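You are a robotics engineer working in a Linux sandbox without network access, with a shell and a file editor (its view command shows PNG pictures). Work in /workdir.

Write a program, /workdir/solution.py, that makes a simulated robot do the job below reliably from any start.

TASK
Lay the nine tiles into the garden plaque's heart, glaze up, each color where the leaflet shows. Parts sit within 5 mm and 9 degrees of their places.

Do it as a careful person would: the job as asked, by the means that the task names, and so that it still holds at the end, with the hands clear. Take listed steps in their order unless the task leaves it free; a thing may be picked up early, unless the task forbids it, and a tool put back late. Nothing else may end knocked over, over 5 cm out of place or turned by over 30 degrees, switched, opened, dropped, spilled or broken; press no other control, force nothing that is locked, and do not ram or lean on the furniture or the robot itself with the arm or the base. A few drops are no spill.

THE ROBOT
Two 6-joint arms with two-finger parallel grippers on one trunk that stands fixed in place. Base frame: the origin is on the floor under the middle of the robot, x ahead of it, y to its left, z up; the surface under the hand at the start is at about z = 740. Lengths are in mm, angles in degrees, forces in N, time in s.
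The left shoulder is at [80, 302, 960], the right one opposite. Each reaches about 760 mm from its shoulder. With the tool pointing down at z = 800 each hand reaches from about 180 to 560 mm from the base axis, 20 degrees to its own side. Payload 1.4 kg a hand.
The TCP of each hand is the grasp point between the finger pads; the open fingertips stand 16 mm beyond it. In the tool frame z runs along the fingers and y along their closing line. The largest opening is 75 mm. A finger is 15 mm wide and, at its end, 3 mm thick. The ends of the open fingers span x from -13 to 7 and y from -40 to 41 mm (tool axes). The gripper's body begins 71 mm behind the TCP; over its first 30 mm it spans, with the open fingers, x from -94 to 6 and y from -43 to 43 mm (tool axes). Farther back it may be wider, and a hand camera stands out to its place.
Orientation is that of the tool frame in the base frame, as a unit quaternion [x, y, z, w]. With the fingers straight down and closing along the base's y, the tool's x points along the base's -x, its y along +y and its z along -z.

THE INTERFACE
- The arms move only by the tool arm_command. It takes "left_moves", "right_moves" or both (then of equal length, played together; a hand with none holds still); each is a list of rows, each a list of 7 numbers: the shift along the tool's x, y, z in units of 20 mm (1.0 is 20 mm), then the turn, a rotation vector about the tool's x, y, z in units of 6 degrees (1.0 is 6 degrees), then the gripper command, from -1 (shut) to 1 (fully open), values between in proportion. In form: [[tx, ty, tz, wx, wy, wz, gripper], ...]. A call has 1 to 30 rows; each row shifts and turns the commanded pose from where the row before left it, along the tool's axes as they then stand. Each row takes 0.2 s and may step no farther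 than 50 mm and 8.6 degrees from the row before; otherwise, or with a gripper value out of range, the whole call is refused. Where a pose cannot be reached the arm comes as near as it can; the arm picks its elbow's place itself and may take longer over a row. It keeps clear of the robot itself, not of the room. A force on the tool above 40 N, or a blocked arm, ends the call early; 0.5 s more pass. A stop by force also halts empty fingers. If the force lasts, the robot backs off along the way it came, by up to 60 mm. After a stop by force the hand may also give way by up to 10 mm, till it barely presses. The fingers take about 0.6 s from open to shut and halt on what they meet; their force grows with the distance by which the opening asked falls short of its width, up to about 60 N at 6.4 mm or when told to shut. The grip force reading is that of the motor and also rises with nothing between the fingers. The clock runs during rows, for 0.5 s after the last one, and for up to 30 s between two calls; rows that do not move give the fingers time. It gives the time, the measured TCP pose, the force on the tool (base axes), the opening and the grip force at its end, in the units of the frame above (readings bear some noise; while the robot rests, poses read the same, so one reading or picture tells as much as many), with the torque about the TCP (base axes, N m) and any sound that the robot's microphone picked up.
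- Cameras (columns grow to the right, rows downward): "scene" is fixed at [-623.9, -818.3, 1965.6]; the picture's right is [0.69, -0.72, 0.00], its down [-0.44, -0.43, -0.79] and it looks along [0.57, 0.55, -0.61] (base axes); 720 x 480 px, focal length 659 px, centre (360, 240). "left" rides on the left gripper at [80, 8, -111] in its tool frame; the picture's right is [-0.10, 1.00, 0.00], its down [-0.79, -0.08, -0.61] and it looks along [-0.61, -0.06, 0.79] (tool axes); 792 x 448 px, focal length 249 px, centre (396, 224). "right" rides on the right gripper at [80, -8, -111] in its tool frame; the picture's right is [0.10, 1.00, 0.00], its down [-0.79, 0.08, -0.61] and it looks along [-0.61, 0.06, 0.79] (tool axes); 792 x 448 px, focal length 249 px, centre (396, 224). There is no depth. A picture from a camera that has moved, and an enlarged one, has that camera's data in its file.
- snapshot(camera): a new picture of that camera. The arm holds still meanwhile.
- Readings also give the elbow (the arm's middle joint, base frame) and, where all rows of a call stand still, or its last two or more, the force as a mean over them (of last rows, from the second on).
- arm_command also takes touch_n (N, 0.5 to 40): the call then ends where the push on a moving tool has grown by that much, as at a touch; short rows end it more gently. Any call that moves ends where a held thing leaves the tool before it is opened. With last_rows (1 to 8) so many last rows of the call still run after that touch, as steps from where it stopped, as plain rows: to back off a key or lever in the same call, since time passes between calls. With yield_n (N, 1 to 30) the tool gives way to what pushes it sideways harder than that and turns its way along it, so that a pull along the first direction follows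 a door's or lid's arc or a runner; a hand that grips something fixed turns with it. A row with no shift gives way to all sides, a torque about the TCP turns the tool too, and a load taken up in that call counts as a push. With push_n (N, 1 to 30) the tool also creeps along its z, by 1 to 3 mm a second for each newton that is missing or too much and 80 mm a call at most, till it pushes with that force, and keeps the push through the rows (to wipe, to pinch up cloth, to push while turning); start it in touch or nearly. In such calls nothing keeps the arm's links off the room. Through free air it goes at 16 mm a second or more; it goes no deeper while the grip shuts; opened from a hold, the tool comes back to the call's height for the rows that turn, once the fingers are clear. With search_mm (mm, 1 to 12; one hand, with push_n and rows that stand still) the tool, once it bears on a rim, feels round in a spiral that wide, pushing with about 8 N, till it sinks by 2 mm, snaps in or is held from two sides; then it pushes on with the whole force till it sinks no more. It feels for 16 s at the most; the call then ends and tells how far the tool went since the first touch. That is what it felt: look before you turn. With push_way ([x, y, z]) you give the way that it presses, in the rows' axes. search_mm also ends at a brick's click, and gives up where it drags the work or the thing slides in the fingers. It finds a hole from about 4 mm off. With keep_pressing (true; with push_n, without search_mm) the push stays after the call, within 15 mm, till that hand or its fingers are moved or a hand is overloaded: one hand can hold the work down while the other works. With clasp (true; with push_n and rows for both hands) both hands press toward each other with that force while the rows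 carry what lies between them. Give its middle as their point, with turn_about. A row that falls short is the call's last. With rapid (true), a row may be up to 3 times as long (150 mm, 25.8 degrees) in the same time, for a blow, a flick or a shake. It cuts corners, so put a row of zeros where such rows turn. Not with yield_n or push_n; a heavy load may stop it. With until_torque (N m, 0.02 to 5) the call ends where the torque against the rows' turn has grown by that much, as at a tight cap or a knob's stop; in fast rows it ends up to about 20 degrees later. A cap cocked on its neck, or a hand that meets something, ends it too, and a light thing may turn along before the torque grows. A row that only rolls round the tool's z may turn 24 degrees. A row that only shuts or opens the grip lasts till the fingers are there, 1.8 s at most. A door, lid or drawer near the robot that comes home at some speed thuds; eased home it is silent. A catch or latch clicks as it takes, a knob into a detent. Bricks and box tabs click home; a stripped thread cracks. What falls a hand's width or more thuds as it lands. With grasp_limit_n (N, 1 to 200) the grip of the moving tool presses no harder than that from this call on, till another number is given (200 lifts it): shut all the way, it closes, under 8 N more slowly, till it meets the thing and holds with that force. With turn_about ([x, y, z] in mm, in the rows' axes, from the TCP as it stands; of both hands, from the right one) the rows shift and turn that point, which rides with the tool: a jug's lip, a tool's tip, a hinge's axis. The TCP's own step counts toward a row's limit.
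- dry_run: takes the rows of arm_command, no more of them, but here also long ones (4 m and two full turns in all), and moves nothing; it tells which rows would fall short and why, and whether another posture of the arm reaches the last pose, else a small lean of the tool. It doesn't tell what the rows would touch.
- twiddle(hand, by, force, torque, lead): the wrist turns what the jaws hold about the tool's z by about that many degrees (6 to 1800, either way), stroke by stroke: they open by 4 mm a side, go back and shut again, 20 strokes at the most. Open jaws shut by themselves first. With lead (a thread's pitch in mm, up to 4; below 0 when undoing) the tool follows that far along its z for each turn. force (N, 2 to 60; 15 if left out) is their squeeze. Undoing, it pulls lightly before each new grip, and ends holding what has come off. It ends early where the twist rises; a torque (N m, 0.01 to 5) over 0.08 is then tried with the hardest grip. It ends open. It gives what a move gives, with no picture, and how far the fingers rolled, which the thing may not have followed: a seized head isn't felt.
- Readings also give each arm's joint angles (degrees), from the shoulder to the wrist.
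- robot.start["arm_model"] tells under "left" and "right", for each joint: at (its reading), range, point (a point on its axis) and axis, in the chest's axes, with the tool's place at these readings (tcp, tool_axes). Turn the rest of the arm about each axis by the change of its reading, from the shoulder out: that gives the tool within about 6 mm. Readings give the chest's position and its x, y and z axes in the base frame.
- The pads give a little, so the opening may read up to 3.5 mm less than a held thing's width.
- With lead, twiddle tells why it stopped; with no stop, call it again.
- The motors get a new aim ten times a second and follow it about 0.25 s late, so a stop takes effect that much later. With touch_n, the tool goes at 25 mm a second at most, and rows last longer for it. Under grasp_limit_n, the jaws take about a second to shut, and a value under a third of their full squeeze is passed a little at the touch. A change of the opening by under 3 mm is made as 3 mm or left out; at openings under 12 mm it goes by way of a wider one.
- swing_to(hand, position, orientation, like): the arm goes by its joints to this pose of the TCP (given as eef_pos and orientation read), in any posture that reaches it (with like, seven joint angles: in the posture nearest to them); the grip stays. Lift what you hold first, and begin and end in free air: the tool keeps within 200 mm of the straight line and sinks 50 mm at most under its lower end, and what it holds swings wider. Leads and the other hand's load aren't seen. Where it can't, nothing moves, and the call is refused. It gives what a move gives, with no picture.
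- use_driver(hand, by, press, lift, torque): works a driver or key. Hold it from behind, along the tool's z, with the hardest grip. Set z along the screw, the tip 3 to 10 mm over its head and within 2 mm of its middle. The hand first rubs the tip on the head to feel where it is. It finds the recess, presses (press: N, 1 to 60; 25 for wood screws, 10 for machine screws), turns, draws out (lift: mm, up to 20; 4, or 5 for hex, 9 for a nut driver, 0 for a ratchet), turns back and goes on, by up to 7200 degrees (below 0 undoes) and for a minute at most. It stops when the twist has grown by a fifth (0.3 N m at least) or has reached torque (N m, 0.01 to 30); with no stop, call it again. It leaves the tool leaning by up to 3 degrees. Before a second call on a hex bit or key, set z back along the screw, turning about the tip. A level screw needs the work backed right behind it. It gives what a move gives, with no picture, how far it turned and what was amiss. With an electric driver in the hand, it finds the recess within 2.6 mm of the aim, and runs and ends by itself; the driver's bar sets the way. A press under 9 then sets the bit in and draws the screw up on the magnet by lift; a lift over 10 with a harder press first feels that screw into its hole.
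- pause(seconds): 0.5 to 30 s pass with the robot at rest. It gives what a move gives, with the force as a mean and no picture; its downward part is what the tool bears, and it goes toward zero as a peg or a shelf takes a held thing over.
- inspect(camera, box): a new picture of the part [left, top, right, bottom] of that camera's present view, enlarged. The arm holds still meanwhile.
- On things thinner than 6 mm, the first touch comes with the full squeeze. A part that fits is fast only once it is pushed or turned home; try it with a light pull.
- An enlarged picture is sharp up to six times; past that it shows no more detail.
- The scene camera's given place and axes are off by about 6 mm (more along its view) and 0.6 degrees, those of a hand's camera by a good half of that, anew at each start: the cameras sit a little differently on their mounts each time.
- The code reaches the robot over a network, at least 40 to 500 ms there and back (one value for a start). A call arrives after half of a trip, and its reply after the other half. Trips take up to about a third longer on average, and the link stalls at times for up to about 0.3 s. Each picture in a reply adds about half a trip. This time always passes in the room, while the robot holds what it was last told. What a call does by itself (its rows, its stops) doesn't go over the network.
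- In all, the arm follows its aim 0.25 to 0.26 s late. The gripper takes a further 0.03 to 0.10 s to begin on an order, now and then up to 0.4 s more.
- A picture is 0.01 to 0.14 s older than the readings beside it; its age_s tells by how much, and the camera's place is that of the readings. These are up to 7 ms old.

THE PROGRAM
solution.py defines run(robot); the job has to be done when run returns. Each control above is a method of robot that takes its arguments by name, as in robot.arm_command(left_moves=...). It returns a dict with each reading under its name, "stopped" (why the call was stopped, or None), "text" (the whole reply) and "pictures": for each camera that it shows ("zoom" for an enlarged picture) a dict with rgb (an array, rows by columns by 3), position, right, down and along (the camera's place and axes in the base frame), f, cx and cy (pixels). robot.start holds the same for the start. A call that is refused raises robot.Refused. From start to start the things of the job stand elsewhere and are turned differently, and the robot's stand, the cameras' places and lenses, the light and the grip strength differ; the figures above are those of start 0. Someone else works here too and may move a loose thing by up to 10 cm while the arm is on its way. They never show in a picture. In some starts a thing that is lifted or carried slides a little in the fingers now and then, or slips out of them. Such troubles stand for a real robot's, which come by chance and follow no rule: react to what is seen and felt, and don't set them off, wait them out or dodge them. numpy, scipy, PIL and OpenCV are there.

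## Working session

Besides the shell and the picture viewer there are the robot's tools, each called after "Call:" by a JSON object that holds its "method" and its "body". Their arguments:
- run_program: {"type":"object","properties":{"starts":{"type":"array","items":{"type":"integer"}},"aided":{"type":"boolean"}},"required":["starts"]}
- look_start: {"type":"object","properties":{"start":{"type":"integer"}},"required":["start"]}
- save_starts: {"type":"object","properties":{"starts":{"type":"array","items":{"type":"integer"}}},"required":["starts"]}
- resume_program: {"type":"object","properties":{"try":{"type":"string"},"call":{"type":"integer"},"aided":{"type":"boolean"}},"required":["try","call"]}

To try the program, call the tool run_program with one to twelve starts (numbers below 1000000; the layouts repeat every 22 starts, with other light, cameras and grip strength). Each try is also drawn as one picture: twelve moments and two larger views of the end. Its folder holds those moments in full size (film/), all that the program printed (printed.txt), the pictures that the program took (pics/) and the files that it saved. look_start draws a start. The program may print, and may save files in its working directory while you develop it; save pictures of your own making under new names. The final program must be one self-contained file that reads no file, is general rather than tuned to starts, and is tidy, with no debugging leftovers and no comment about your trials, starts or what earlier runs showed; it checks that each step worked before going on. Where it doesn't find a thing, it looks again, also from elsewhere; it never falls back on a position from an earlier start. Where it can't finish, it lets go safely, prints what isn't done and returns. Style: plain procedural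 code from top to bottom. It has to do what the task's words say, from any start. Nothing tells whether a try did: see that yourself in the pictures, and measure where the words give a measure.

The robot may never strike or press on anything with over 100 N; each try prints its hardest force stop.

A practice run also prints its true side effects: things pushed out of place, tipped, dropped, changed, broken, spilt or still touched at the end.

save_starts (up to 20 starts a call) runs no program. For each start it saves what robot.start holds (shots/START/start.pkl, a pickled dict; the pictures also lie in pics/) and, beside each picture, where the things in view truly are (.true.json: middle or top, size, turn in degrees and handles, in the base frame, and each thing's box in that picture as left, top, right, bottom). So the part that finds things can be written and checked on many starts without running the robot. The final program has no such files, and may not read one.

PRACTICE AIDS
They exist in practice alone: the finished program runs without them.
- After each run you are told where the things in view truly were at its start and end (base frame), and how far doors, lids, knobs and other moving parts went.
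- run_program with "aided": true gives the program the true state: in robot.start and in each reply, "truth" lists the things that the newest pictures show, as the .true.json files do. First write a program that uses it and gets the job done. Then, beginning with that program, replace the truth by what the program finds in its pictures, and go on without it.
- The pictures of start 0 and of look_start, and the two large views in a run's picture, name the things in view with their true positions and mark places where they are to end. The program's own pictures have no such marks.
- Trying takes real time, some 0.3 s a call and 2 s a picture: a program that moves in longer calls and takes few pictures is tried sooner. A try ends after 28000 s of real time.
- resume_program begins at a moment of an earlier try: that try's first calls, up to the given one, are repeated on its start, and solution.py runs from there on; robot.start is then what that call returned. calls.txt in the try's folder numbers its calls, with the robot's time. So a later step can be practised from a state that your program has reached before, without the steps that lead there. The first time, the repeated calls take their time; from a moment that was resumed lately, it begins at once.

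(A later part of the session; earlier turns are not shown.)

```bash
cd /workdir; cat src/e_map.py src/f_watch.py src/g_survey.py
```

```text
# ---------------------------------------------------------------- mapping the table

MAP_CORNER, MAP_SHAPE = np.array([100, -800]), (848, 1600)
CLUTTER = TABLE + 70.0


def disc(radius):
    return cv2.getStructuringElement(cv2.MORPH_ELLIPSE, (2 * radius + 1,) * 2)


def map_cells(points):
    return np.int32(points[:, :2] - MAP_CORNER + 0.5).clip(0, np.subtract(MAP_SHAPE, 1))


def heights_at(heights, points):
    return heights[tuple(map_cells(points).T)]


def clearance(heights, points):
    return (points[:, 2] - heights_at(heights, points)).min()


def relief(cell, without=None):
    """Heights of the table, the plaque and the tiles, millimetre by millimetre."""
    plaque = cell.plaque
    shapes = [(apply(plaque.pose, at_height(outline, 0)), TABLE + height)
              for outline, height in ((arc((0, 0), RADIUS, 0, 354, 6), RIM), (plaque.outline, FLOOR))]
    for tile in cell.tiles:
        if tile is not without and tile.pose is not None:
            corners = apply(tile.pose, tile.corners)
            shapes.append((corners[ConvexHull(corners[:, :2]).vertices], corners[:, 2].max()))
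    heights = np.full(MAP_SHAPE, TABLE, np.float32)
    for outline, height in shapes:
        cv2.fillPoly(heights, [map_cells(outline)[:, ::-1].copy()], float(height))
    return heights


def obstacles(cell, without):
    """Heights that the hand has to stay above: the relief with a margin, and whatever else may stand there."""
    clutter = cv2.dilate(cv2.erode(np.uint8(~cell.charted), disc(3)), disc(5))
    clutter = cv2.resize(clutter, MAP_SHAPE[::-1], interpolation=cv2.INTER_NEAREST)
    return np.maximum(cv2.dilate(relief(cell, without), disc(4)), clutter * np.float32(CLUTTER))


def chart(cell, views):
    """Note, in squares of 4 mm, where the views show bare table or where the plaque or a tile lies."""
    shape = cell.charted.shape
    points = at_height(4.0 * np.indices(shape).reshape(2, -1).T + MAP_CORNER + 2, TABLE)
    known = heights_at(cv2.dilate(relief(cell), disc(20)), points) > TABLE
    offsets = points - cell.plaque.pose[:3, 3]
    around = ~known & (np.linalg.norm(offsets, axis=1) < 2.5 * RADIUS) & (offsets[:, 0] < RADIUS)
    for view in views:
        pixels, depth = project(view, points)
        pixels = pixels.reshape(*shape, 2)
        seen = (look_up(view.free, pixels).ravel() > 0) & (depth > 20)
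        colours = look_up(cv2.blur(view.image, (3, 3)), pixels).reshape(-1, 3) + 1
        tints = colours / colours.sum(1)[:, None]
        if (seen & around).sum() > 1000:
            known |= seen & (np.linalg.norm(tints - np.median(tints[seen & around], axis=0), axis=1) < 0.03)
    cell.charted |= known.reshape(shape)


# ---------------------------------------------------------------- looking closely

def bodies_of(cell):
    return [cell.plaque, *cell.tiles]


def surroundings(tile, frame, margin):
    return frame[:3, 3] + prism(arc((0, 0), np.hypot(*tile.outline.T).max() + margin, 0, 315, 45), -THICK / 2, THICK / 2)


def follow_camera(arm, view):
    """Take the fitted camera's word for where the hand is."""
    arm.drift = arm.drift + between(tool_of(arm), view.camera @ inverse(arm.mount))


def on_plaque(cell, tile):
    return np.hypot(*(tile.pose - cell.plaque.pose)[:2, 3]) < RADIUS


def see_plaque(cell, arm):
    """Find where the hand is from the plaque's edges, and then how the laid tiles lie."""
    plaque, bodies = cell.plaque, bodies_of(cell)
    view = look(cell, arm, apply(plaque.pose, plaque.corners))
    windows = narrowing(view, plaque.pose[:3, 3], 8)
    score = best_camera(view, plaque, cameras_near(view, plaque), 3 * CALIBRATED, bodies, windows)
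    log('  plaque', round(score, 2), between(tool_of(arm), view.camera @ inverse(arm.mount)), 'drift', arm.drift[:3])
    if score < SEEN:
        plaque.lost = True
        raise Setback("the plaque is not where it was seen")
    follow_camera(arm, view)
    if arm.held:
        arm.held.pose = tool_of(arm) @ arm.hold
    for tile in cell.tiles:
        if tile.laid:
            known = tile.pose
            frames = [known] + search(view, tile, known, range(-3, 4, 3), 5)[:1]
            if best_fit(view, tile, frames, 2 * LEVEL, FIXED, bodies, narrowing(view, known[:3, 3], 2)) < SURE:
                tile.pose = known
            if np.abs(between(known, tile.pose)).max() > 1: log('    moved', tile.name, between(known, tile.pose)[[0, 1, 5]], 'place', between(place_of(cell, tile), turned_like(tile, tile.pose, plaque.pose))[[0, 1, 5]])


def see_held(cell, arm, reach):
    """Find where the hand is over the plaque, and how the tile sits in it if that is within reach mm of how it sat."""
    tile = arm.held
    tile.pose = tool_of(arm) @ arm.hold
    see_plaque(cell, arm)
    view, tool, known = look(cell, arm, surroundings(tile, tile.pose, 2 * reach)), tool_of(arm), tile.pose
    # The fingers stand beside the tile and hide none of it; gleams on its creases would mislead about its distance.
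    view.free[3:-3, 3:-3], view.creases = 1, False
    pad = apply(tool, PAD)
    frames = [known, shifted(known, -UP)] + search(view, tile, known, SLIGHT_TURN, reach)[:1]
    for angles in (), (-6, 6, -14, 14):
        frames += [pose(pad, angle * tool[:3, 1]) @ pose(-pad) @ frame for angle in angles for frame in frames[::2]]
        score = best_fit(view, tile, frames, 3 * FREE, FIXED, bodies_of(cell), narrowing(view, pad, reach / 2))
        if score > 0.88:
            break
    log('  held', tile.name, round(score, 2), between(known, tile.pose), 'lvl', tile.pose[2, :2] * 57.3, 'depth %.1f' % (THICK / 2 - apply(inverse(tile.pose) @ tool, CORNER)[2]))
    if score < SEEN:
        tile.pose = known
        raise Setback(f"the {tile.name} tile is not seen in the fingers")
    arm.hold = inverse(tool) @ tile.pose


def ground(cell, tile, scale):
    """The heights under the tile's outline, scaled about its middle."""
    return heights_at(relief(cell, tile), apply(tile.pose, scale * outline_points(tile, 4)[0]))


def fit_resting(cell, view, tile, turns, reach, camera_spread):
    """Fit the tile resting on any level that is under it."""
    pixel, frames = project(view, tile.pose[None, :3, 3])[0][0], []
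    for level in np.unique(np.quantile(ground(cell, tile, 0.85), (0.25, 0.75), method="nearest")):
        frame = settled(tile, tile.pose, level)
        frame[:3, 3] = at_level(view, pixel, frame[2, 3])
        frames += [frame] + search(view, tile, frame, turns, reach)[:3]
    return best_fit(view, tile, frames, 6 * LEVEL, camera_spread, bodies_of(cell), narrowing(view, frame[:3, 3], 2.5))


def fit_propped(cell, view, tile, known, score):
    """Put a tilted fit in place of the flat one, whose score is given, if the picture clearly favours it."""
    flat = tile.pose
    frames = [flat, known] + [nudged(flat, np.r_[0, 0, rise, tilt * direction(angle)]) for angle in range(0, 360, 45)
                              for rise, tilt in ((3, 7), (7, 16), (10, 26)) if score < 0.9]
    tilted = best_fit(view, tile, frames, 3 * FREE, FIXED, bodies_of(cell), narrowing(view, flat[:3, 3], 3))
    raised = apply(tile.pose - flat, tile.corners)[:, 2]
    log('  propped? flat %.2f tilted %.2f raised %.1f %.1f' % (score, tilted, raised.max(), raised.min()), between(flat, tile.pose))
    if tilted > score + 0.05 and (np.ptp(raised) > 3.5 or np.abs(raised).min() > 4.5):
        return tilted
    tile.pose = flat
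    return score


def fit_tumbled(cell, view, tile, known, score, reach):
    """Put another side down than in the present fit, whose score is given, if the picture clearly favours it."""
    best = (score, tile.pose)
    for rest in tile.rests:
        if best[0] < 0.93:
            tile.pose = pose(known[:3, 3] - rest[:3, 3]) @ rest
            score = fit_resting(cell, view, tile, ANY_TURN, reach, FIXED) * colour_match(view, tile)
            log('    rest', tile.name, rest[2], round(score, 2))
            best = (score, tile.pose) if score > max(best[0] + 0.05, SURE) else best
    score, tile.pose = best
    return score


def locate(cell, arm, tile, turns, reach):
    """Look closely for a tile within reach mm of its pose and bring that up to date; gives how sure it is."""
    near = on_plaque(cell, tile)
    if near:
        see_plaque(cell, arm)
    view, known, tile.laid = look(cell, arm, surroundings(tile, tile.pose, reach)), tile.pose, False
    score = fit_resting(cell, view, tile, turns, reach, FIXED if near else CALIBRATED)
    if ground(cell, tile, 1.1).max() > TABLE:
        score = fit_propped(cell, view, tile, known, score)
    if turns == ANY_TURN:
        score = fit_tumbled(cell, view, tile, known, score * colour_match(view, tile), reach)
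    log('  locate', tile.name, round(score, 2), between(known, tile.pose), 'cam', between(tool_of(arm) @ arm.mount, view.camera)[:3], 'place', between(cell.plaque.pose @ tile.place, turned_like(tile, tile.pose, cell.plaque.pose))[[0, 1, 2, 5]] if near else '', 'up %.1f' % tile.pose[2, 2])
    if score < SEEN:
        tile.pose = known
        return score
    follow_camera(arm, view)
    tile.pose = turned_like(tile, tile.pose, known)
    tile.laid = np.abs(apply(tile.pose, at_height(tile.outline, -THICK / 2))[:, 2] - TABLE - FLOOR).max() < 1
    return score


# ---------------------------------------------------------------- finding the tiles

SURVEY = ((450, 200, 930, 35, 8), (420, 420, 930, -15, 10), (300, 350, 950, 0, 0), (330, 60, 950, -40, 0))


def survey(cell, arm):
    """Take pictures of the arm's half of the table."""
    s = SIDE[arm.hand]
    for x, y, z, heading, lean in SURVEY:
        fly(cell, arm, tool_pose((x, s * y, z), s * heading, lean))
        view = look(cell, arm)
        cell.survey.append((arm, arm.q, view))


def survey_views(cell):
    """The views taken since the last call, with their cameras where the calibration now puts them."""
    for arm, q, view in cell.survey:
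        view.camera = nudged(tool_at(arm, q), -arm.drift) @ arm.mount
    views, cell.survey = [view for _, _, view in cell.survey], []
    return views


def apparent_size(view, tile, spot):
    ray = (spot - view.camera)[:3, 3]
    distance = np.linalg.norm(ray)
    return 1.8 * tile.radius * view.f / distance * np.sqrt(abs(ray[2]) / distance)


def spot_tile(tile, views):
    """Set the tile's pose from whichever of the views shows it best; unless that is beyond doubt it counts as lost."""
    spots = [(merit * min(1, apparent_size(view, tile, spot) / 35) ** 2, spot, view)
             for view in views for merit, spot in likely_spots(view, tile, 2)]
    best = (0.4, None)
    for _, spot, view in sorted(spots, key=lambda item: -item[0])[:10]:
        view = copy(view)
        score = best_fit(view, tile, search(view, tile, spot, ANY_TURN, 22)[:3], 20 * LEVEL, CALIBRATED, [], (5, 3, 2))
        score *= colour_match(view, tile) * min(1, apparent_size(view, tile, spot) / 25) ** 0.5
        best = max(best, (score, tile.pose), key=lambda item: item[0])
        if score > 0.92:
            break
    log('spotted', tile.name, round(best[0], 2), best[1] is not None and (best[1][:2, 3], round(bearing(best[1][:3, 0]))))
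    tile.lost, tile.pose = best[0] < 0.88, best[1]


def look_down(cell, point, turn=0):
    """Bring the handier arm's camera over the point, turned so much from the way that the arm reaches out."""
    arm = min(cell.arms, key=lambda arm: np.linalg.norm(shoulder(arm.hand) - point) - 100 * (not arm.parked))
    offset = point - shoulder(arm.hand)
    lean = np.clip((np.hypot(*offset[:2]) - 330) / 9, 12, 40)
    fly(cell, arm, viewpoint(np.r_[point[:2], TABLE], 270, bearing(offset) + turn, lean))
    return arm


def regain_plaque(cell):
    """Look from several sides for the plaque, which someone may have moved with all that lies in it."""
    plaque = cell.plaque
    riders = [tile for tile in cell.tiles if tile.pose is not None and on_plaque(cell, tile)]
    for turn in 0, 35, -35:
        view = look(cell, look_down(cell, plaque.pose[:3, 3], turn))
        score, found = find_plaque(view, plaque, [tile for tile in riders if tile.laid])
        log('  REGAINED', round(score, 2), between(plaque.pose, found))
        if score > SURE and np.linalg.norm((found - plaque.pose)[:2, 3]) < 220:
            for tile in riders:
                tile.pose = found @ inverse(plaque.pose) @ tile.pose
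            plaque.pose, plaque.lost = found, False
            return
    raise Setback("the plaque is nowhere to be seen")


def look_for(cell, arm, tile):
    """Look closely at where the tile was last known, and at the patches in view of its colour or of bare clay."""
    known, view, best = tile.pose, look(cell, arm), (SURE - 0.08, None, False)
    spots = likely_spots(view, tile, 3) + likely_spots(view, tile, 2, "clay")
    for spot in sorted([spot for _, spot in spots] + [known], key=lambda spot: np.hypot(*(spot - known)[:2, 3]) // 120):
        tile.pose = spot
        best = max(best, (locate(cell, arm, tile, ANY_TURN, 25), tile.pose, tile.laid), key=lambda item: item[0])
        if best[0] > 0.88:
            break
    tile.lost, tile.laid = best[1] is None, best[2]
    tile.pose = known if tile.lost else best[1]
    chart(cell, [view])


def find_again(cell, tile):
    """Look for a lost tile about where it was last known, from several sides, and all over the table."""
    known = tile.pose
    for turn in 0, 35, -35, 0:
        if known is None or turn < 0:
            for arm in sorted(cell.arms, key=lambda arm: arm.parked):
                survey(cell, arm)
            spot_tile(tile, survey_views(cell))
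        if tile.pose is not None:
            look_for(cell, look_down(cell, tile.pose[:3, 3], turn), tile)
        if not tile.lost:
            return
        tile.pose = known
    raise Setback(f"the {tile.name} tile is nowhere to be seen")
```

```bash
cd /workdir; cat src/h_plan.py
```

```text
# ---------------------------------------------------------------- planning

SPARE = 20.0
RELEASE = RIM + 4.0 - FLOOR
LEANS = (0, 8, 15, 21, 27, 32, 37, 42, 46, 50, 53)


def place_of(cell, tile):
    return cell.plaque.pose @ tile.place


def hand_points(width):
    """Points all over the underside of the fingers, the gripper's body and the camera, in the tool frame."""
    behind, backs, thicks = (-15.6, -6, 12, 35, 62), (-4, -14, -31, -52, -92), (2.7, 4.5, 8, 18, 32)
    points = [(x, s * (width / 2 + y), -z) for z in np.r_[np.arange(-15.6, 20, 2.4), 27, 35, 48, 62]
              for x in np.linspace(np.interp(z, behind, backs), 6.5, 4)
              for y in (0, np.interp(z, behind, thicks)) for s in (1, -1)]
    points += [(x, y, z) for z, half in ((-70, 45), (-100, 48)) for x in range(-92, 9, 20)
               for y in np.linspace(-half, half, 5)]
    points += [(84 + x, y, -116 + z) for x, z in ((13, 0), (9, 9), (0, 13), (-30, -10)) for y in (-19, 0, 19)]
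    return np.array(points, float)


HANDS = {opening: hand_points(opening) for opening in (0, OPEN)}


def true_grips(tile):
    """Ways to pinch the tile squarely near its middle, by two flat sides if it can be."""
    grips = []
    for heading in np.arange(0, 360, 7.5):
        along, across = direction(heading), direction(heading + 90)
        s, t = tile.outline @ along[:2], tile.outline @ across[:2]
        sides = s[t < t.min() + 0.2], s[t > t.max() - 0.2]
        low, high = max(side.min() for side in sides), min(side.max() for side in sides)
        at = np.clip(0, low + 12, high - 12) if high - low > 24 else (low + high) / 2
        flats = sum(side.min() < at - 5 and side.max() > at + 5 for side in sides)
        if low < high + 1.5 and abs(at) < 13 and np.ptp(t) + SPARE < OPEN:
            grips.append(Record(heading=heading, point=at * along + (t.min() + t.max()) / 2 * across, depth=7.0,
                                width=np.ptp(t), opening=np.ptp(t) + SPARE, rough=False, cost=2 - flats + abs(at) / 8))
    return grips


def rough_grips(tile):
    """Pinches that meet the tile's sides aslant or off its middle; friction holds it well enough to fetch it."""
    points, normals = outline_points(tile, 0.5)
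    grips = []
    for heading in np.arange(0, 360, 7.5):
        along, across = direction(heading), direction(heading + 90)
        s, t = points @ along, points @ across
        for at in np.arange(max(-21, s.min() + 5), min(13, s.max() - 5), 3.0):
            touched = [np.argmax(np.where(np.abs(s - at) < 4, side * t, -np.inf)) for side in (1, -1)]
            slants = np.degrees(np.arcsin(normals[touched] @ along)) * (np.abs(s[touched] - at) > 3.4)
            middle = t[touched].mean()
            span = 2 * np.abs(t[np.abs(s - at) < 14] - middle).max()
            if max(*np.abs(slants), abs(slants.sum())) < 33 and span < OPEN - 9:
                grips.append(Record(heading=heading, point=at * along + middle * across, depth=9.5,
                                    width=np.ptp(t[touched]), opening=min(OPEN, span + SPARE), rough=True,
                                    cost=4 + np.abs(slants).sum() / 12 + abs(at) / 7 + max(0, span - 55) / 4))
    return grips


def grip_pose(grip, lean):
    """The tool in the tile's frame, with the fingers' lowest corner at the grip's depth below the glaze."""
    tool = tool_pose((0, 0, 0), grip.heading, lean)
    return shifted(tool, np.r_[(grip.point - apply(tool, PAD))[:2], THICK / 2 - grip.depth - apply(tool, CORNER)[2]])


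def awkwardness(way, frame, heights):
    """The cost of holding a tile this way while it lies in the frame; infinite if the hand cannot get there."""
    tool = frame @ way.tool
    return way.cost + strain(way.arm, tool) if clearance(heights, apply(tool, way.hand)) > 2 else np.inf


def ways_to_hold(cell, grips, frame, heights):
    """The ways that an arm can hold a tile that lies in the frame, with their costs, cheapest first."""
    found, side = [], np.sign(frame[2, 2])
    for grip in grips:
        hand = hand_points(grip.opening)
        for lean in LEANS:
            tool = np.diag([1, 1, side, 1]) @ grip_pose(grip, lean) @ np.diag([1, side, 1, 1])
            for arm in cell.arms:
                way = Record(arm=arm, grip=grip, lean=lean, tool=tool, hand=hand, cost=grip.cost + (lean / 30) ** 2)
                found.append((awkwardness(way, frame, heights), way))
    return sorted((item for item in found if item[0] < np.inf), key=lambda item: item[0])


def varied(ways, count):
    """The first few of the ways, no two with the same arm and heading."""
    kinds = {}
    for _, way in ways:
        kinds.setdefault((way.arm.hand, way.grip.heading), way)
    return list(kinds.values())[:count]


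def free_stops(heights):
    """Poses on the table, handy for the arms, with room to put a tile down and take it again."""
    room = cv2.distanceTransform(np.uint8(heights <= TABLE), cv2.DIST_L2, 3)
    spots = [np.array([x, y]) for x in range(275, 560, 25) for y in range(-500, 501, 25)]
    chosen = []
    for spot in sorted(spots, key=lambda spot: np.hypot(spot[0] - 380, 0.6 * spot[1])):
        if room[tuple(spot - MAP_CORNER)] > 75 and all(np.hypot(*(spot - other)) > 90 for other in chosen):
            chosen.append(spot)
    return [pose((*spot, TABLE + THICK / 2), (0, 0, turn)) for spot in chosen[:8] for turn in range(0, 360, 15)]


def cheapest(options):
    cost, way, stop = min(options, key=lambda option: option[0], default=(np.inf, None, None))
    return (way, stop) if cost < np.inf else (None, None)


def plan_move(cell, tile):
    """The next move for the tile: a way to take it, and a stop on the table if that way cannot lay it."""
    heights, grips = obstacles(cell, tile), true_grips(tile)
    lays = ways_to_hold(cell, grips, shifted(place_of(cell, tile), (RELEASE + 4) * UP), heights)
    takes = ways_to_hold(cell, grips, tile.pose, heights)
    options = [(laying + taking / 2, take, None) for taking, take in takes for laying, lay in lays
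               if lay.arm is take.arm and lay.lean == take.lean
               and (lay.grip.heading - take.grip.heading) % 360 in tile.turns]
    if not takes or takes[0][0] > 8:
        takes = sorted(takes + ways_to_hold(cell, rough_grips(tile), tile.pose, heights), key=lambda item: item[0])
    if takes and lays:
        for stop in free_stops(heights):
            onward = min(15, *(awkwardness(way, stop, heights) for way in varied(lays, 3)))
            options += [(2.5 + onward + (awkwardness(way, tile.pose, heights) + awkwardness(way, stop, heights)) / 3,
                         way, stop) for way in varied(takes, 5)]
    return cheapest(options)


def plan_flip(cell, tile):
    """A way to take a tile that lies glaze down, and a stop where to stand it up a little past upright.

    If the hand cannot lean enough for that where the tile lies, the stop is one where it can.
    """
    heights, options = obstacles(cell, tile), []
    takes, stops = ways_to_hold(cell, true_grips(tile), tile.pose, heights), free_stops(heights)
    for stop, way in product(stops, varied([(cost, way) for cost, way in takes if way.lean >= 50], 8)):
        tool = tool_pose(stop[:3, 3], bearing(stop[:3, 0]), way.lean - 100)
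        upright = tool @ inverse(way.tool)
        lowest = min(apply(upright, tile.corners)[:, 2].min() - 5, apply(tool, way.hand)[:, 2].min() - 9)
        upright = shifted(upright, (TABLE - lowest) * UP)
        cost = awkwardness(way, tile.pose, heights) + awkwardness(way, upright, heights) + (upright[2, 3] - TABLE) / 6
        options.append((cost, way, upright))
    for stop, way in product(stops, varied(takes, 3)):
        stop = stop @ pose(turn=(180, 0, 0))
        onward = strain(way.arm, stop @ way.tool @ pose(turn=(0, way.lean - 50, 0)))
        options.append((40 + onward + awkwardness(way, stop, heights), way, stop))
    return cheapest(options)


def gap(a, b):
    """How far two convex outlines are apart; below zero, how deep they overlap."""
    return max(((q[None] - p[:, None]) * normals_of(p)[:, None]).sum(2).min(1).max() for p, q in ((a, b), (b, a)))


def wall_gap(cell, tile, frame):
    """How far the tile, in this frame, keeps from the wall of the heart."""
    outline = apply(inverse(cell.plaque.pose) @ frame, at_height(tile.outline, -THICK / 2))[:, :2]
    return min(cv2.pointPolygonTest(np.float32(cell.plaque.outline), point, True) for point in outline.tolist())


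def seats(cell, tile):
    """Two frames near the tile's place: one well clear of the laid tiles, and one where it falls in best."""
    laid = [apply(other.pose, at_height(other.outline, 0))[:, :2]
            for other in cell.tiles if other.laid and other is not tile]

    def moved(shift):
        return shifted(place_of(cell, tile), np.r_[shift, 0])

    def from_tiles(shift):
        return min([9] + [gap(apply(moved(shift), at_height(tile.outline, 0))[:, :2], other) for other in laid])

    def coming_down(shift):
        return max(0, 4.5 - from_tiles(shift)) ** 2 + 0.03 * shift @ shift

    def falling_in(shift):
        return (max(0, 1.9 - wall_gap(cell, tile, moved(shift))) ** 2 + 0.2 * max(0, 1.2 - from_tiles(shift)) ** 2
                + 0.05 * shift @ shift + max(0, np.hypot(*shift) - 1.5) ** 2)

    start = dict(initial_simplex=[(0, 0), (1, 0), (0, 1)], xatol=0.05)
    shifts = [minimize(cost, np.zeros(2), method="Nelder-Mead", options=start).x for cost in (coming_down, falling_in)]
    log('  entry', shifts[0], 'seat', shifts[1], 'wall %.1f tiles %.1f' % (wall_gap(cell, tile, moved(shifts[1])), from_tiles(shifts[1])))
    return [moved(shift) for shift in shifts]


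def pushes(tile, target):
    """Pushes on the tile's sides toward the target: square with the shut fingers, or aslant with an open one's pad.

    Gives the share of the way that each leaves, the point and the normal of the side, the stroke and the opening.
    """
    weights, spread = np.array([1, 1, 0.55]), 0.9 * tile.radius
    miss = between(turned_like(tile, tile.pose, target), target)[[0, 1, 5]] * weights
    points, normals = outline_points(tile, 7)
    for (point, normal), skew in product(zip(apply(tile.pose, points), normals @ tile.pose[:3, :3].T), (0, -40, 40)):
        along = direction(bearing(-normal) + skew)
        lever = np.cross(UP, point - tile.pose[:3, 3])[:2] / spread
        force = np.linalg.solve(np.eye(2) + np.outer(lever, lever), along[:2])
        motion = np.r_[force, np.degrees(lever @ force / spread)] * weights
        length = np.clip(miss @ motion / (motion @ motion), 0, 20)
        left = np.linalg.norm(miss - length * motion) / np.linalg.norm(miss)
        if left < 0.87:
            yield left + abs(skew) / 400, point, direction(bearing(normal)), length * along, OPEN if skew else 0


def touching(attitude, opening, point, along, depth):
    """The tool so turned, placed for a finger to meet this point of a glaze's edge and reach so far below it."""
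    points = apply(attitude, HANDS[opening][HANDS[opening][:, 2] > -20])
    if opening:
        points = points[points @ along < np.median(points @ along)]
    bottom = points[:, 2].min()
    low = points[points[:, 2] < bottom + depth - 1.5]
    front = low[low @ along > (low @ along).max() - 1.5]
    contact = front.mean(0) + ((front - front.mean(0)) @ along).max() * along
    return shifted(attitude, point - (*contact[:2], bottom + depth))


def plan_push(cell, tile, choices):
    """The best of these pushes that the fingers have room for, or None."""
    heights, options = obstacles(cell, tile), []
    for (left, point, normal, stroke, opening), slant, lean in product(
            choices, (-120, -105, -90, -75, -60, 60, 75, 90, 105, 120), LEANS[:-2]):
        touch = touching(tool_pose((0, 0, 0), bearing(normal) + slant, lean), opening, point, -normal, 9)
        ends = [shifted(touch, share * stroke) for share in (5 / (stroke @ normal), 1)]
        lack = max(0, 3.5 - min(clearance(heights, apply(end, HANDS[opening])) for end in ends))
        start, end = (shifted(end, lack * UP) for end in ends)
        cost = 8 * left + lack / 3 + abs(abs(slant) - 90) / 30 + (lean / 40) ** 2
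        options += [Record(cost=cost + strain(arm, start) / 2 + strain(arm, end) / 2, arm=arm, opening=opening,
                           tip=inverse(tile.pose) @ start @ FINGERTIP, stroke=(end - start)[:3, 3])
                    for arm in cell.arms if lack < 4.6]
    return min((push for push in options if push.cost < np.inf), key=lambda push: push.cost, default=None)


def out_of_easy_reach(cell, tile):
    if min(np.hypot(*(tile.pose[:3, 3] - shoulder(hand))[:2]) for hand in SIDE) < 560:
        return False
    return all(cost > 4.5 for cost, _ in ways_to_hold(cell, true_grips(tile), tile.pose, obstacles(cell, tile)))


def strokes(tile, heights, azimuth):
    """Points behind the tile from which it can be drawn in along the azimuth, with their normals, strokes and gains."""
    points, normals = outline_points(tile, 6)
    for point, normal in zip(apply(tile.pose, points), normals @ tile.pose[:3, :3].T):
        aslant = (bearing(normal) - azimuth + 180) % 360 - 180
        along = -direction(bearing(normal) - np.clip(aslant, -15, 15))
        lever = abs(np.cross(point - tile.pose[:3, 3], along)[2]) / tile.radius
        free = [way for way in range(20, 71, 10) if clearance(heights, apply(tile.pose, points) + way * along) > 5]
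        if abs(aslant) < 85 and lever < 0.8 and 20 in free:
            stroke = max(free) * along
            yield np.r_[point[:2], TABLE + THICK], normal, stroke, -stroke @ direction(azimuth) * (1 - lever)


def plan_pull(cell, tile):
    """The best stroke that draws a far tile toward an arm, with the shut fingers hooked behind it, or None."""
    heights, solid, options = obstacles(cell, tile), relief(cell), []
    for arm in cell.arms:
        azimuth = bearing(tile.pose[:3, 3] - shoulder(arm.hand))
        for (point, normal, stroke, gain), lean, roll, depth in product(
                strokes(tile, heights, azimuth), (36, 42, 48, 51, 54, 57, 60), range(-90, 91, 30), (9, 5.5)):
            touch = touching(tool_pose((0, 0, 0), azimuth, lean) @ pose(turn=(0, 0, roll)), 0, point, -normal, depth)
            start = shifted(touch, -depth / 3 * direction(bearing(stroke)))
            cost = strain(arm, start) / 2 + (lean / 45) ** 6 + abs(roll) / 90 - gain / 8 - depth
            if cost < np.inf and clearance(solid, apply(start, HANDS[0])) > -3 and all(
                    clearance(heights, apply(start, HANDS[0]) + share * stroke) > 3 for share in (0, 0.3, 0.6, 1)):
                options.append(Record(cost=cost, arm=arm, tip=inverse(tile.pose) @ start @ FINGERTIP, stroke=stroke))
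    return min(options, key=lambda pull: pull.cost, default=None)
```

```bash
cd /workdir; cat src/i_work.py src/j_main.py; cat dev/harness.py; cat dev/sum.sh dev/seg.sh
```

```text
# ---------------------------------------------------------------- handling the tiles

SQUEEZE = 45.0
HOVER = 30.0
CARRY = 52.0
EMPTY = 12.0


def come_down(cell, arm, goal, hold):
    """Line up a frame that rides on the tool above the goal and lower it there."""
    trim(cell, arm, goal, hold, 1.5, np.inf)
    hoist(cell, arm, goal, hold)
    log('  down', between(tool_of(arm) @ hold, goal), 'lead', arm.aim - arm.q)


def confirm(cell, arm, tile, reach):
    """Make sure that the tile still lies within reach mm of its pose."""
    known = tile.pose
    tile.lost = locate(cell, arm, tile, SLIGHT_TURN, 1.6 * reach) < SEEN
    if tile.lost or np.abs(between(known, tile.pose)).max() > reach:
        raise Setback(f"the {tile.name} tile is not where it was seen")


def reach_down(cell, arm, tile, tip, opening):
    """Bring the fingertips, so far open, to a frame given in the tile's own, watching the tile on the way."""
    tool = tile.pose @ tip @ inverse(FINGERTIP)
    fly(cell, arm, shifted(tool, (SAFE - tool[2, 3]) * UP), opening)
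    confirm(cell, arm, tile, 15)
    travel(cell, arm, shifted(tile.pose @ tip @ inverse(FINGERTIP), HOVER * UP))
    confirm(cell, arm, tile, 8)
    come_down(cell, arm, tile.pose @ tip, FINGERTIP)
    if tool[2, 2] < -np.cos(np.radians(44)):
        confirm(cell, arm, tile, 6)
    trim(cell, arm, tile.pose @ tip, FINGERTIP, 1.5, 1.2)
    miss = between(tool_of(arm) @ FINGERTIP, tile.pose @ tip)
    log('  at rest', miss, 'lead', arm.aim - arm.q)
    if np.abs(miss[:3]).max() > (2.5 if opening else 4):
        raise Setback(f"the fingers did not come to rest at the {tile.name} tile")


def let_go(cell, arm):
    """Open the fingers a little and draw them straight up."""
    set_fingers(cell, arm, arm.width + 14)
    arm.held = None
    rise(cell, arm, SAFE)


def lift(cell, arm):
    bottom = apply(tool_of(arm) @ arm.hold, arm.held.corners)[:, 2].min()
    rise(cell, arm, tool_of(arm)[2, 3] + TABLE + CARRY - bottom)
    if arm.width < EMPTY:
        raise Setback(f"the {arm.held.name} tile slipped out of the fingers")


def take(cell, tile, way):
    """Pinch the tile by the top of its sides and lift it."""
    arm, grip = way.arm, way.grip
    reach_down(cell, arm, tile, way.tool @ FINGERTIP, grip.opening)
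    set_fingers(cell, arm, 0, grasp_limit_n=SQUEEZE)
    log('  closed', arm.width, round(grip.width, 1), DEV.reply[arm.hand + '_grasp_force'], between(tool_of(arm) @ FINGERTIP, tile.pose @ way.tool @ FINGERTIP))
    shallow = (tool_of(arm) @ FINGERTIP - tile.pose @ way.tool @ FINGERTIP)[2, 3] > 3
    if shallow or not (EMPTY if grip.rough else grip.width - 5) < arm.width < grip.width + 3 + 5 * grip.rough:
        tile.lost = True
        let_go(cell, arm)
        raise Setback(f"the fingers did not close on the {tile.name} tile")
    arm.held, arm.hold, tile.laid, tile.nudges = tile, inverse(tool_of(arm)) @ tile.pose, False, 0
    arm.hold[1, 3] -= apply(arm.hold, grip.point)[1]
    lift(cell, arm)


def release(cell, arm, frame, turns):
    """Let go of the tile, which should come to lie in the frame, and see how it does lie."""
    tile = arm.held
    tile.pose, tile.lost = frame, True
    let_go(cell, arm)
    tile.lost = locate(cell, arm, tile, turns, 15) < SEEN


def set_down(cell, arm, stop):
    """Put the held tile down on the table."""
    arm.drift = np.zeros(6)
    travel(cell, arm, shifted(stop, CARRY * UP) @ inverse(arm.hold))
    hoist(cell, arm, shifted(stop, -3 * UP), arm.hold)
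    log('  set down', between(tool_of(arm) @ arm.hold, stop))
    release(cell, arm, settled(arm.held, tool_of(arm) @ arm.hold, TABLE), ANY_TURN)


def as_held(arm, turn=0):
    """The way that the arm holds its tile, taken as turned so much, and as the fingers are once it is let go."""
    return Record(arm=arm, tool=inverse(arm.hold @ pose(turn=(0, 0, turn))), hand=hand_points(arm.width + 10), cost=0)


def hover_over_place(cell, arm):
    """Carry the held tile over its place, level, and see how it and the plaque lie."""
    tile = arm.held
    for _ in range(4):
        place, heights = place_of(cell, tile), obstacles(cell, tile)
        cost, turn = min((awkwardness(as_held(arm, turn), shifted(place, (RELEASE + 8) * UP), heights), turn)
                         for turn in tile.turns)
        if cost == np.inf:
            break
        above, arm.hold = shifted(place, (RELEASE + HOVER + 5) * UP), arm.hold @ pose(turn=(0, 0, turn))
        travel(cell, arm, above @ inverse(arm.hold))
        see_held(cell, arm, 6)
        if np.abs(between(tile.pose, above)[3:]).max() < 3:
            return
    raise Setback(f"the {tile.name} tile does not come level over its place")


def lower_into_place(cell, arm):
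    """Lower the held tile beside its neighbours and move it over its place; tells whether it came to rest there."""
    tile, way = arm.held, as_held(arm)
    entry, seat = seats(cell, tile)
    height = max(RELEASE, 2.5 - clearance(obstacles(cell, tile), apply(seat @ way.tool, way.hand)))
    come_down(cell, arm, shifted(entry, height * UP), arm.hold)
    trim(cell, arm, shifted(entry, height * UP), arm.hold, 2.5, 1.5)
    for count in range(8):
        see_held(cell, arm, 3)
        entry, seat = (shifted(frame, height * UP) for frame in seats(cell, tile))
        miss = between(tile.pose, seat)
        log('  miss', miss, 'lead', arm.aim - arm.q, 'height %.1f' % height)
        if np.hypot(*miss[3:5]) > 5.5:
            break
        fits = wall_gap(cell, tile, tile.pose) > min(1.1, wall_gap(cell, tile, seat) - 0.5)
        log('   gap %.1f' % wall_gap(cell, tile, tile.pose))
        if fits and max(np.hypot(*miss[:2]), 0.75 * abs(miss[5])) < 1 + 0.2 * count and miss[2] > -3.5:
            return True
        if miss[2] < -3:
            trim(cell, arm, entry, arm.hold, 1.5, 1.5)
        trim(cell, arm, seat, arm.hold, 0.7, 1.5)
    return False


def lay(cell, arm):
    """Lay the held tile in its place."""
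    tile, arm.drift = arm.held, np.zeros(6)
    for _ in range(2):
        hover_over_place(cell, arm)
        if lower_into_place(cell, arm):
            release(cell, arm, settled(tile, tile.pose, TABLE + FLOOR), SLIGHT_TURN)
            return
        lift(cell, arm)
    raise Setback(f"the {tile.name} tile did not come to rest over its place")


def move(cell, tile, way, stop):
    """Take the tile and lay it in its place, or put it down at the stop."""
    tile.steps += 1
    take(cell, tile, way)
    if stop is None:
        lay(cell, way.arm)
    else:
        set_down(cell, way.arm, stop)


def nudge(cell, tile, push):
    """Push the tile a little way with the side of a finger."""
    arm = push.arm
    tile.steps, tile.nudges = tile.steps + 1, tile.nudges + 1
    reach_down(cell, arm, tile, push.tip, push.opening)
    for share in np.linspace(0, 1, int(np.linalg.norm(push.stroke) / 5) + 2)[1:]:
        goal = shifted(tile.pose @ push.tip, share * push.stroke)
        trim(cell, arm, goal, FINGERTIP, 0.6 if share == 1 else 2, 2, rounds=5)
        log('  pushed', between(tool_of(arm) @ FINGERTIP, goal)[:3], 'lead', arm.aim - arm.q)
    trim(cell, arm, shifted(goal, -4 * direction(bearing(push.stroke))), FINGERTIP, 2, np.inf, rounds=3)
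    tile.lost = True
    rise(cell, arm, SAFE)
    tile.lost = locate(cell, arm, tile, range(-30, 31, 5), 15) < SEEN


def topple(cell, tile):
    """Push over a tile that stands on a side, so that it falls glaze up; tells whether the fingers had room."""
    glaze, normal = apply(tile.pose, at_height(tile.outline, THICK / 2)), direction(bearing(tile.pose[:3, 2]))
    top = glaze[glaze[:, 2] > glaze[:, 2].max() - 3].mean(0)
    push = plan_push(cell, tile, [(0, top, normal, -26 * normal, 0)])
    log('PLAN topple', tile.name, push and ('push', push.arm.hand, round(push.cost, 1), push.stroke[:2], 'z %.1f' % (tile.pose @ push.tip)[2, 3], 'lean %.0f' % np.degrees(np.arccos(-(tile.pose @ push.tip)[2, 2]))))
    if push:
        nudge(cell, tile, push)
    return bool(push)


def draw_nearer(cell, tile, pull):
    """Hook the shut fingers behind a far tile and draw it over the table toward the arm."""
    arm = pull.arm
    tile.pulls += 1
    reach_down(cell, arm, tile, pull.tip, 0)
    for share in np.linspace(0, 1, int(np.linalg.norm(pull.stroke) / 15) + 2)[1:]:
        goal = shifted(tile.pose @ pull.tip, share * pull.stroke)
        hoist(cell, arm, goal, FINGERTIP)
        log('  pulled', between(tool_of(arm) @ FINGERTIP, goal)[:3], 'lead', arm.aim - arm.q, DEV.reply[arm.hand + '_ft_force'])
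        trim(cell, arm, goal, FINGERTIP, 8, 2.5, rounds=2)
    tile.pose, tile.lost = shifted(tile.pose, 0.7 * pull.stroke), True
    rise(cell, arm, SAFE)
    tile.lost = locate(cell, arm, tile, ANY_TURN, 35) < SURE


def clear_hand(cell, arm):
    """After a setback, put down what the hand still holds, and raise it."""
    take_readings(arm, cell.robot.pause(seconds=0.6))
    for _ in range(3):
        with suppress(Setback):
            if arm.held and arm.width > EMPTY:
                lift(cell, arm)
                way, heights = as_held(arm), obstacles(cell, arm.held)
                stops = [stop for stop in free_stops(heights) if awkwardness(way, shifted(stop, 9 * UP), heights) < np.inf]
                here = settled(arm.held, tool_of(arm) @ arm.hold, TABLE + FLOOR + THICK)
                set_down(cell, arm, min(stops, key=lambda stop: strain(arm, stop @ way.tool)
                                        + np.linalg.norm(between(here, stop)) / 100, default=here))
    if arm.held:
        arm.held.pose, arm.held.lost = settled(arm.held, tool_of(arm) @ arm.hold, TABLE), True
        let_go(cell, arm)
    rise(cell, arm, SAFE)


# ---------------------------------------------------------------- the job

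NUDGES = 3


def get_bearings(cell):
    """Calibrate both arms on the plaque, find the tiles and chart the table."""
    for arm in cell.arms:
        arm.sightings, arm.zero, arm.stand = [], np.zeros(6), np.zeros(3)
    cell.survey.clear()
    for arm in cell.arms:
        calibrate(cell, arm)
        survey(cell, arm)
    log('cal', [(len(arm.sightings), arm.zero, arm.stand) for arm in cell.arms], 'worst', adjust(cell), cell.plaque.pose[:3, 3], bearing(cell.plaque.pose[:3, 0]))
    if adjust(cell) > 5:
        raise Setback("the sightings of the plaque do not agree")
    views = survey_views(cell)
    for tile in cell.tiles:
        spot_tile(tile, views)
    chart(cell, views)


def misfit(cell, tile):
    """How far the tile is from its place, as a share of the 5 mm and 9 degrees that are allowed."""
    if tile.lost or tile.pose[2, 2] < 0.5:
        return np.inf
    miss = between(turned_like(tile, tile.pose, cell.plaque.pose), place_of(cell, tile))
    return max((np.hypot(*miss[:2]) + abs(miss[5]) / 8) / 5, abs(miss[5]) / 9)


def in_place(cell, tile):
    """Whether the tile lies well within the limits, or just within them once pushing can do no more."""
    return tile.laid and misfit(cell, tile) < (0.8 if tile.nudges < NUDGES else 0.92)


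def advance(cell, tile):
    """Take one step that brings the tile nearer to its place; tells whether there was one."""
    if cell.plaque.lost or tile.lost:
        tile.steps += 1
        if cell.plaque.lost:
            regain_plaque(cell)
        else:
            find_again(cell, tile)
        return True
    if standing(tile):
        return topple(cell, tile)
    push = plan_push(cell, tile, pushes(tile, seats(cell, tile)[1])) if misfit(cell, tile) < 3.5 else None
    tile.nudges = tile.nudges if push else NUDGES
    if in_place(cell, tile):
        return True
    plan = plan_move if tile.pose[2, 2] > 0 else plan_flip
    way, stop = (None, None) if tile.nudges < NUDGES else plan(cell, tile)
    hard_to_take = not on_plaque(cell, tile) and (not way or out_of_easy_reach(cell, tile))
    pull = plan_pull(cell, tile) if hard_to_take and tile.pulls < 5 else None
    log('PLAN', tile.name, way and (way.arm.hand, way.grip.heading, way.lean, 'rough' * way.grip.rough, 'direct' if stop is None else (stop[:2, 3], round(bearing(stop[:3, 0])))), push and ('push', push.arm.hand, round(push.cost, 1), push.opening, push.stroke[:2], 'z %.1f' % (tile.pose @ push.tip)[2, 3], 'lean %.0f' % np.degrees(np.arccos(-push.tip[2, 2]))), pull and ('pull d %d' % np.hypot(*(tile.pose[:3, 3] - shoulder(pull.arm.hand))[:2])))
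    if pull:
        draw_nearer(cell, tile, pull)
    elif way:
        move(cell, tile, way, stop)
    elif push:
        nudge(cell, tile, push)
    return bool(pull or way or push)


def attempt(cell, step, *arguments):
    """Run a step; after a setback, clear the hands. Gives the step's result, or True if it is worth another try."""
    try:
        return step(cell, *arguments)
    except (Setback, cell.robot.Refused) as setback:
        log('SETBACK', setback)
        print(f"Setback: {setback}.")
        for arm in sorted(cell.arms, key=lambda arm: arm.parked):
            with suppress(Setback, cell.robot.Refused):
                clear_hand(cell, arm)
        return True


def inspect_mosaic(cell):
    """Look the laid tiles over from above."""
    if cell.plaque.lost:
        regain_plaque(cell)
    arm = look_down(cell, cell.plaque.pose[:3, 3])
    for tile in cell.tiles:
        if tile.laid:
            tile.lost = locate(cell, arm, tile, SLIGHT_TURN, 8) < SEEN


def lay_mosaic(cell):
    """Always work on the first tile in the leaflet's order that is not in its place and for which there is a way."""
    for tile in cell.tiles:
        if tile.lost:
            attempt(cell, find_again, tile)
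    for _ in range(4):
        while any(attempt(cell, advance, tile) for tile in cell.tiles if not in_place(cell, tile) and tile.steps < 14):
            pass
        attempt(cell, inspect_mosaic)
        if all(in_place(cell, tile) for tile in cell.tiles):
            return


def run(robot):
    cell = Record(robot=robot, arms=[make_arm(robot, hand) for hand in SIDE], plaque=make_plaque(), survey=[],
                  tiles=[make_tile(name) for name in PATTERN], charted=np.zeros(np.array(MAP_SHAPE) // 4, bool))
    log('begin', begin(cell))
    for _ in range(3):
        if not attempt(cell, get_bearings):
            lay_mosaic(cell)
            break
    for arm in sorted(cell.arms, key=lambda arm: arm.parked):
        attempt(cell, park, arm)
    missing = [tile.name for tile in cell.tiles if not (tile.laid and misfit(cell, tile) < 1)]
    print(f"Not done: these tiles are not in their places: {', '.join(missing)}." if missing
          else "All nine tiles lie in their places.")


# ==== dev harness
import resource, pickle, time, traceback
from copy import deepcopy
np.set_printoptions(precision=2, suppress=True, linewidth=200)
DEV = Record(looks=[], file=open('log.txt', 'w'), t=0.0, truth=None, reply=None, calls=0, moves=[], marks={}, off={})
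def log(*a):
    print('%6.1f' % DEV.t, *a, file=DEV.file, flush=True)
class Spy:
    def __init__(self, robot):
        self.r, self.start, self.Refused = robot, robot.start, robot.Refused
    def __getattr__(self, name):
        def call(**kw):
            reply = getattr(self.r, name)(**kw)
            DEV.calls += 1
            DEV.t = reply.get('time_s', DEV.t)
            if reply.get('truth') is not None: DEV.truth = reply['truth']
            if name == 'arm_command':
                DEV.reply = reply
                extra = [l for l in reply['text'].split('\n') if not l.startswith(('left_', 'right_', 'chest', 'time_s')) and 'joints allow' not in l and 'stops so far' not in l]
                if reply['stopped'] or extra: log('TEXT', reply['stopped'], extra)
            return reply
        return call
_look, _send = look, send
def send(cell, arm, aims, **kw):
    q, aim = arm.q, arm.aim
    _send(cell, arm, aims, **kw)
    DEV.moves.append(dict(t=DEV.t, call=DEV.calls, hand=arm.hand, q0=q, aim0=aim, q=arm.q, aim=arm.aim, n=len(aims), width=arm.width, force=DEV.reply[arm.hand + '_ft_force'], by=traceback.extract_stack()[-2].name + '/' + traceback.extract_stack()[-3].name))
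BIN = open('looks.bin', 'wb')
def stash(data):
    at = BIN.tell(); BIN.write(data.tobytes()); BIN.flush()
    return at, len(data)
def look(cell, arm, around=None):
    view = _look(cell, arm, around)
    DEV.looks.append(dict(t=DEV.t, call=DEV.calls, hand=arm.hand, q=arm.q.copy(), width=arm.width, f=view.f, centre=view.centre, camera=view.camera,
        mount=arm.mount, png=stash(cv2.imencode('.jpg', view.image[..., ::-1], [cv2.IMWRITE_JPEG_QUALITY, 98, cv2.IMWRITE_JPEG_SAMPLING_FACTOR, cv2.IMWRITE_JPEG_SAMPLING_FACTOR_444])[1]), jpg=True, truth=DEV.truth, view=view,
        poses={b.name: b.pose for b in [cell.plaque, *cell.tiles]}, laid=[t.name for t in cell.tiles if t.laid], held=arm.held and arm.held.name, hold=arm.hold))
    if len(DEV.looks) > 1 and 'view' in DEV.looks[-2]:
        DEV.looks[-2].update(fitted=DEV.looks[-2].pop('view').camera)
    log('look', len(DEV.looks) - 1, arm.hand, 'f=%d' % view.f, 'call', DEV.calls)
    return view
def dump(cell):
    if DEV.looks and 'view' in DEV.looks[-1]: DEV.looks[-1].update(fitted=DEV.looks[-1].pop('view').camera)
    pickle.dump(dict(looks=DEV.looks, moves=DEV.moves, marks=DEV.marks, arms=[vars(a) for a in cell.arms], poses={b.name: b.pose for b in [cell.plaque, *cell.tiles]}), open('log.pkl', 'wb'))
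def mark(cell, name):
    DEV.marks[DEV.calls] = deepcopy(dict(arms=cell.arms, plaque=cell.plaque, tiles=cell.tiles, charted=cell.charted, lenses={h: {k: v for k, v in p.items()} for h, p in cell.robot.start['pictures'].items()} if not DEV.marks else None))
    log('MARK', name, 'call', DEV.calls, 'cpu %.0f' % time.process_time(), 'mem %d' % (resource.getrusage(resource.RUSAGE_SELF).ru_maxrss / 1024))
def begin(cell):
    cell.robot = Spy(cell.robot); DEV.cell = cell
def resumed(robot, run, call):
    marks = pickle.load(open('/workdir/runs/%s/log.pkl' % run, 'rb'))['marks']
    robot = Spy(robot); robot.start = dict(pictures=marks[min(marks)]['lenses']); DEV.calls = call
    m = marks[call]
    for a in m['arms']: a.gains = getattr(a, 'gains', np.ones(3))
    for t in m['tiles']: t.rests = make_tile(t.name).rests
    DEV.cell = Record(robot=robot, arms=m['arms'], plaque=m['plaque'], tiles=m['tiles'], survey=[], charted=m['charted'])
    return DEV.cell
LIMIT = 2000
_advance, _run = advance, run
def advance(cell, tile):
    mark(cell, tile.name)
    assert DEV.t < LIMIT, 'dev time limit'
    return _advance(cell, tile)
def run(robot):
    try:
        _run(robot)
    except Exception:
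        log(traceback.format_exc()); print('EXC', traceback.format_exc()[-300:])
    log('END cpu %.0f' % time.process_time(), 'mem %d' % (resource.getrusage(resource.RUSAGE_SELF).ru_maxrss / 1024))
    dump(DEV.cell)
#!/bin/bash
# sum.sh run [t0]
grep -E "PLAN|SETBACK|REGAIN" /workdir/runs/$1/log.txt | awk -v a=${2:-0} '$1>=a' | sed 's/array//g; s/np.float64//g; s/  */ /g; s/; the commanded pose.*//; s/[][(),'"'"']//g; s/ None$//; s/PLAN //; s/SETBACK the/!!/; s/ tile / /; s/stopped short: stopped in//; s/  */ /g; s/\.0 / /g' | cut -c1-${W:-95} | paste -sd'|' | fold -w 4000
#!/bin/bash
# seg.sh run t0 t1 [exclude]
awk -v a=$2 -v b=$3 '$1>=a && $1<=b' /workdir/runs/$1/log.txt | grep -v " look \|MARK\|${4:-zzzz}" | sed 's/array//g; s/np.float64//g; s/  */ /g; s/\[ /[/g; s/ \]/]/g' | cut -c1-${W:-170}
```

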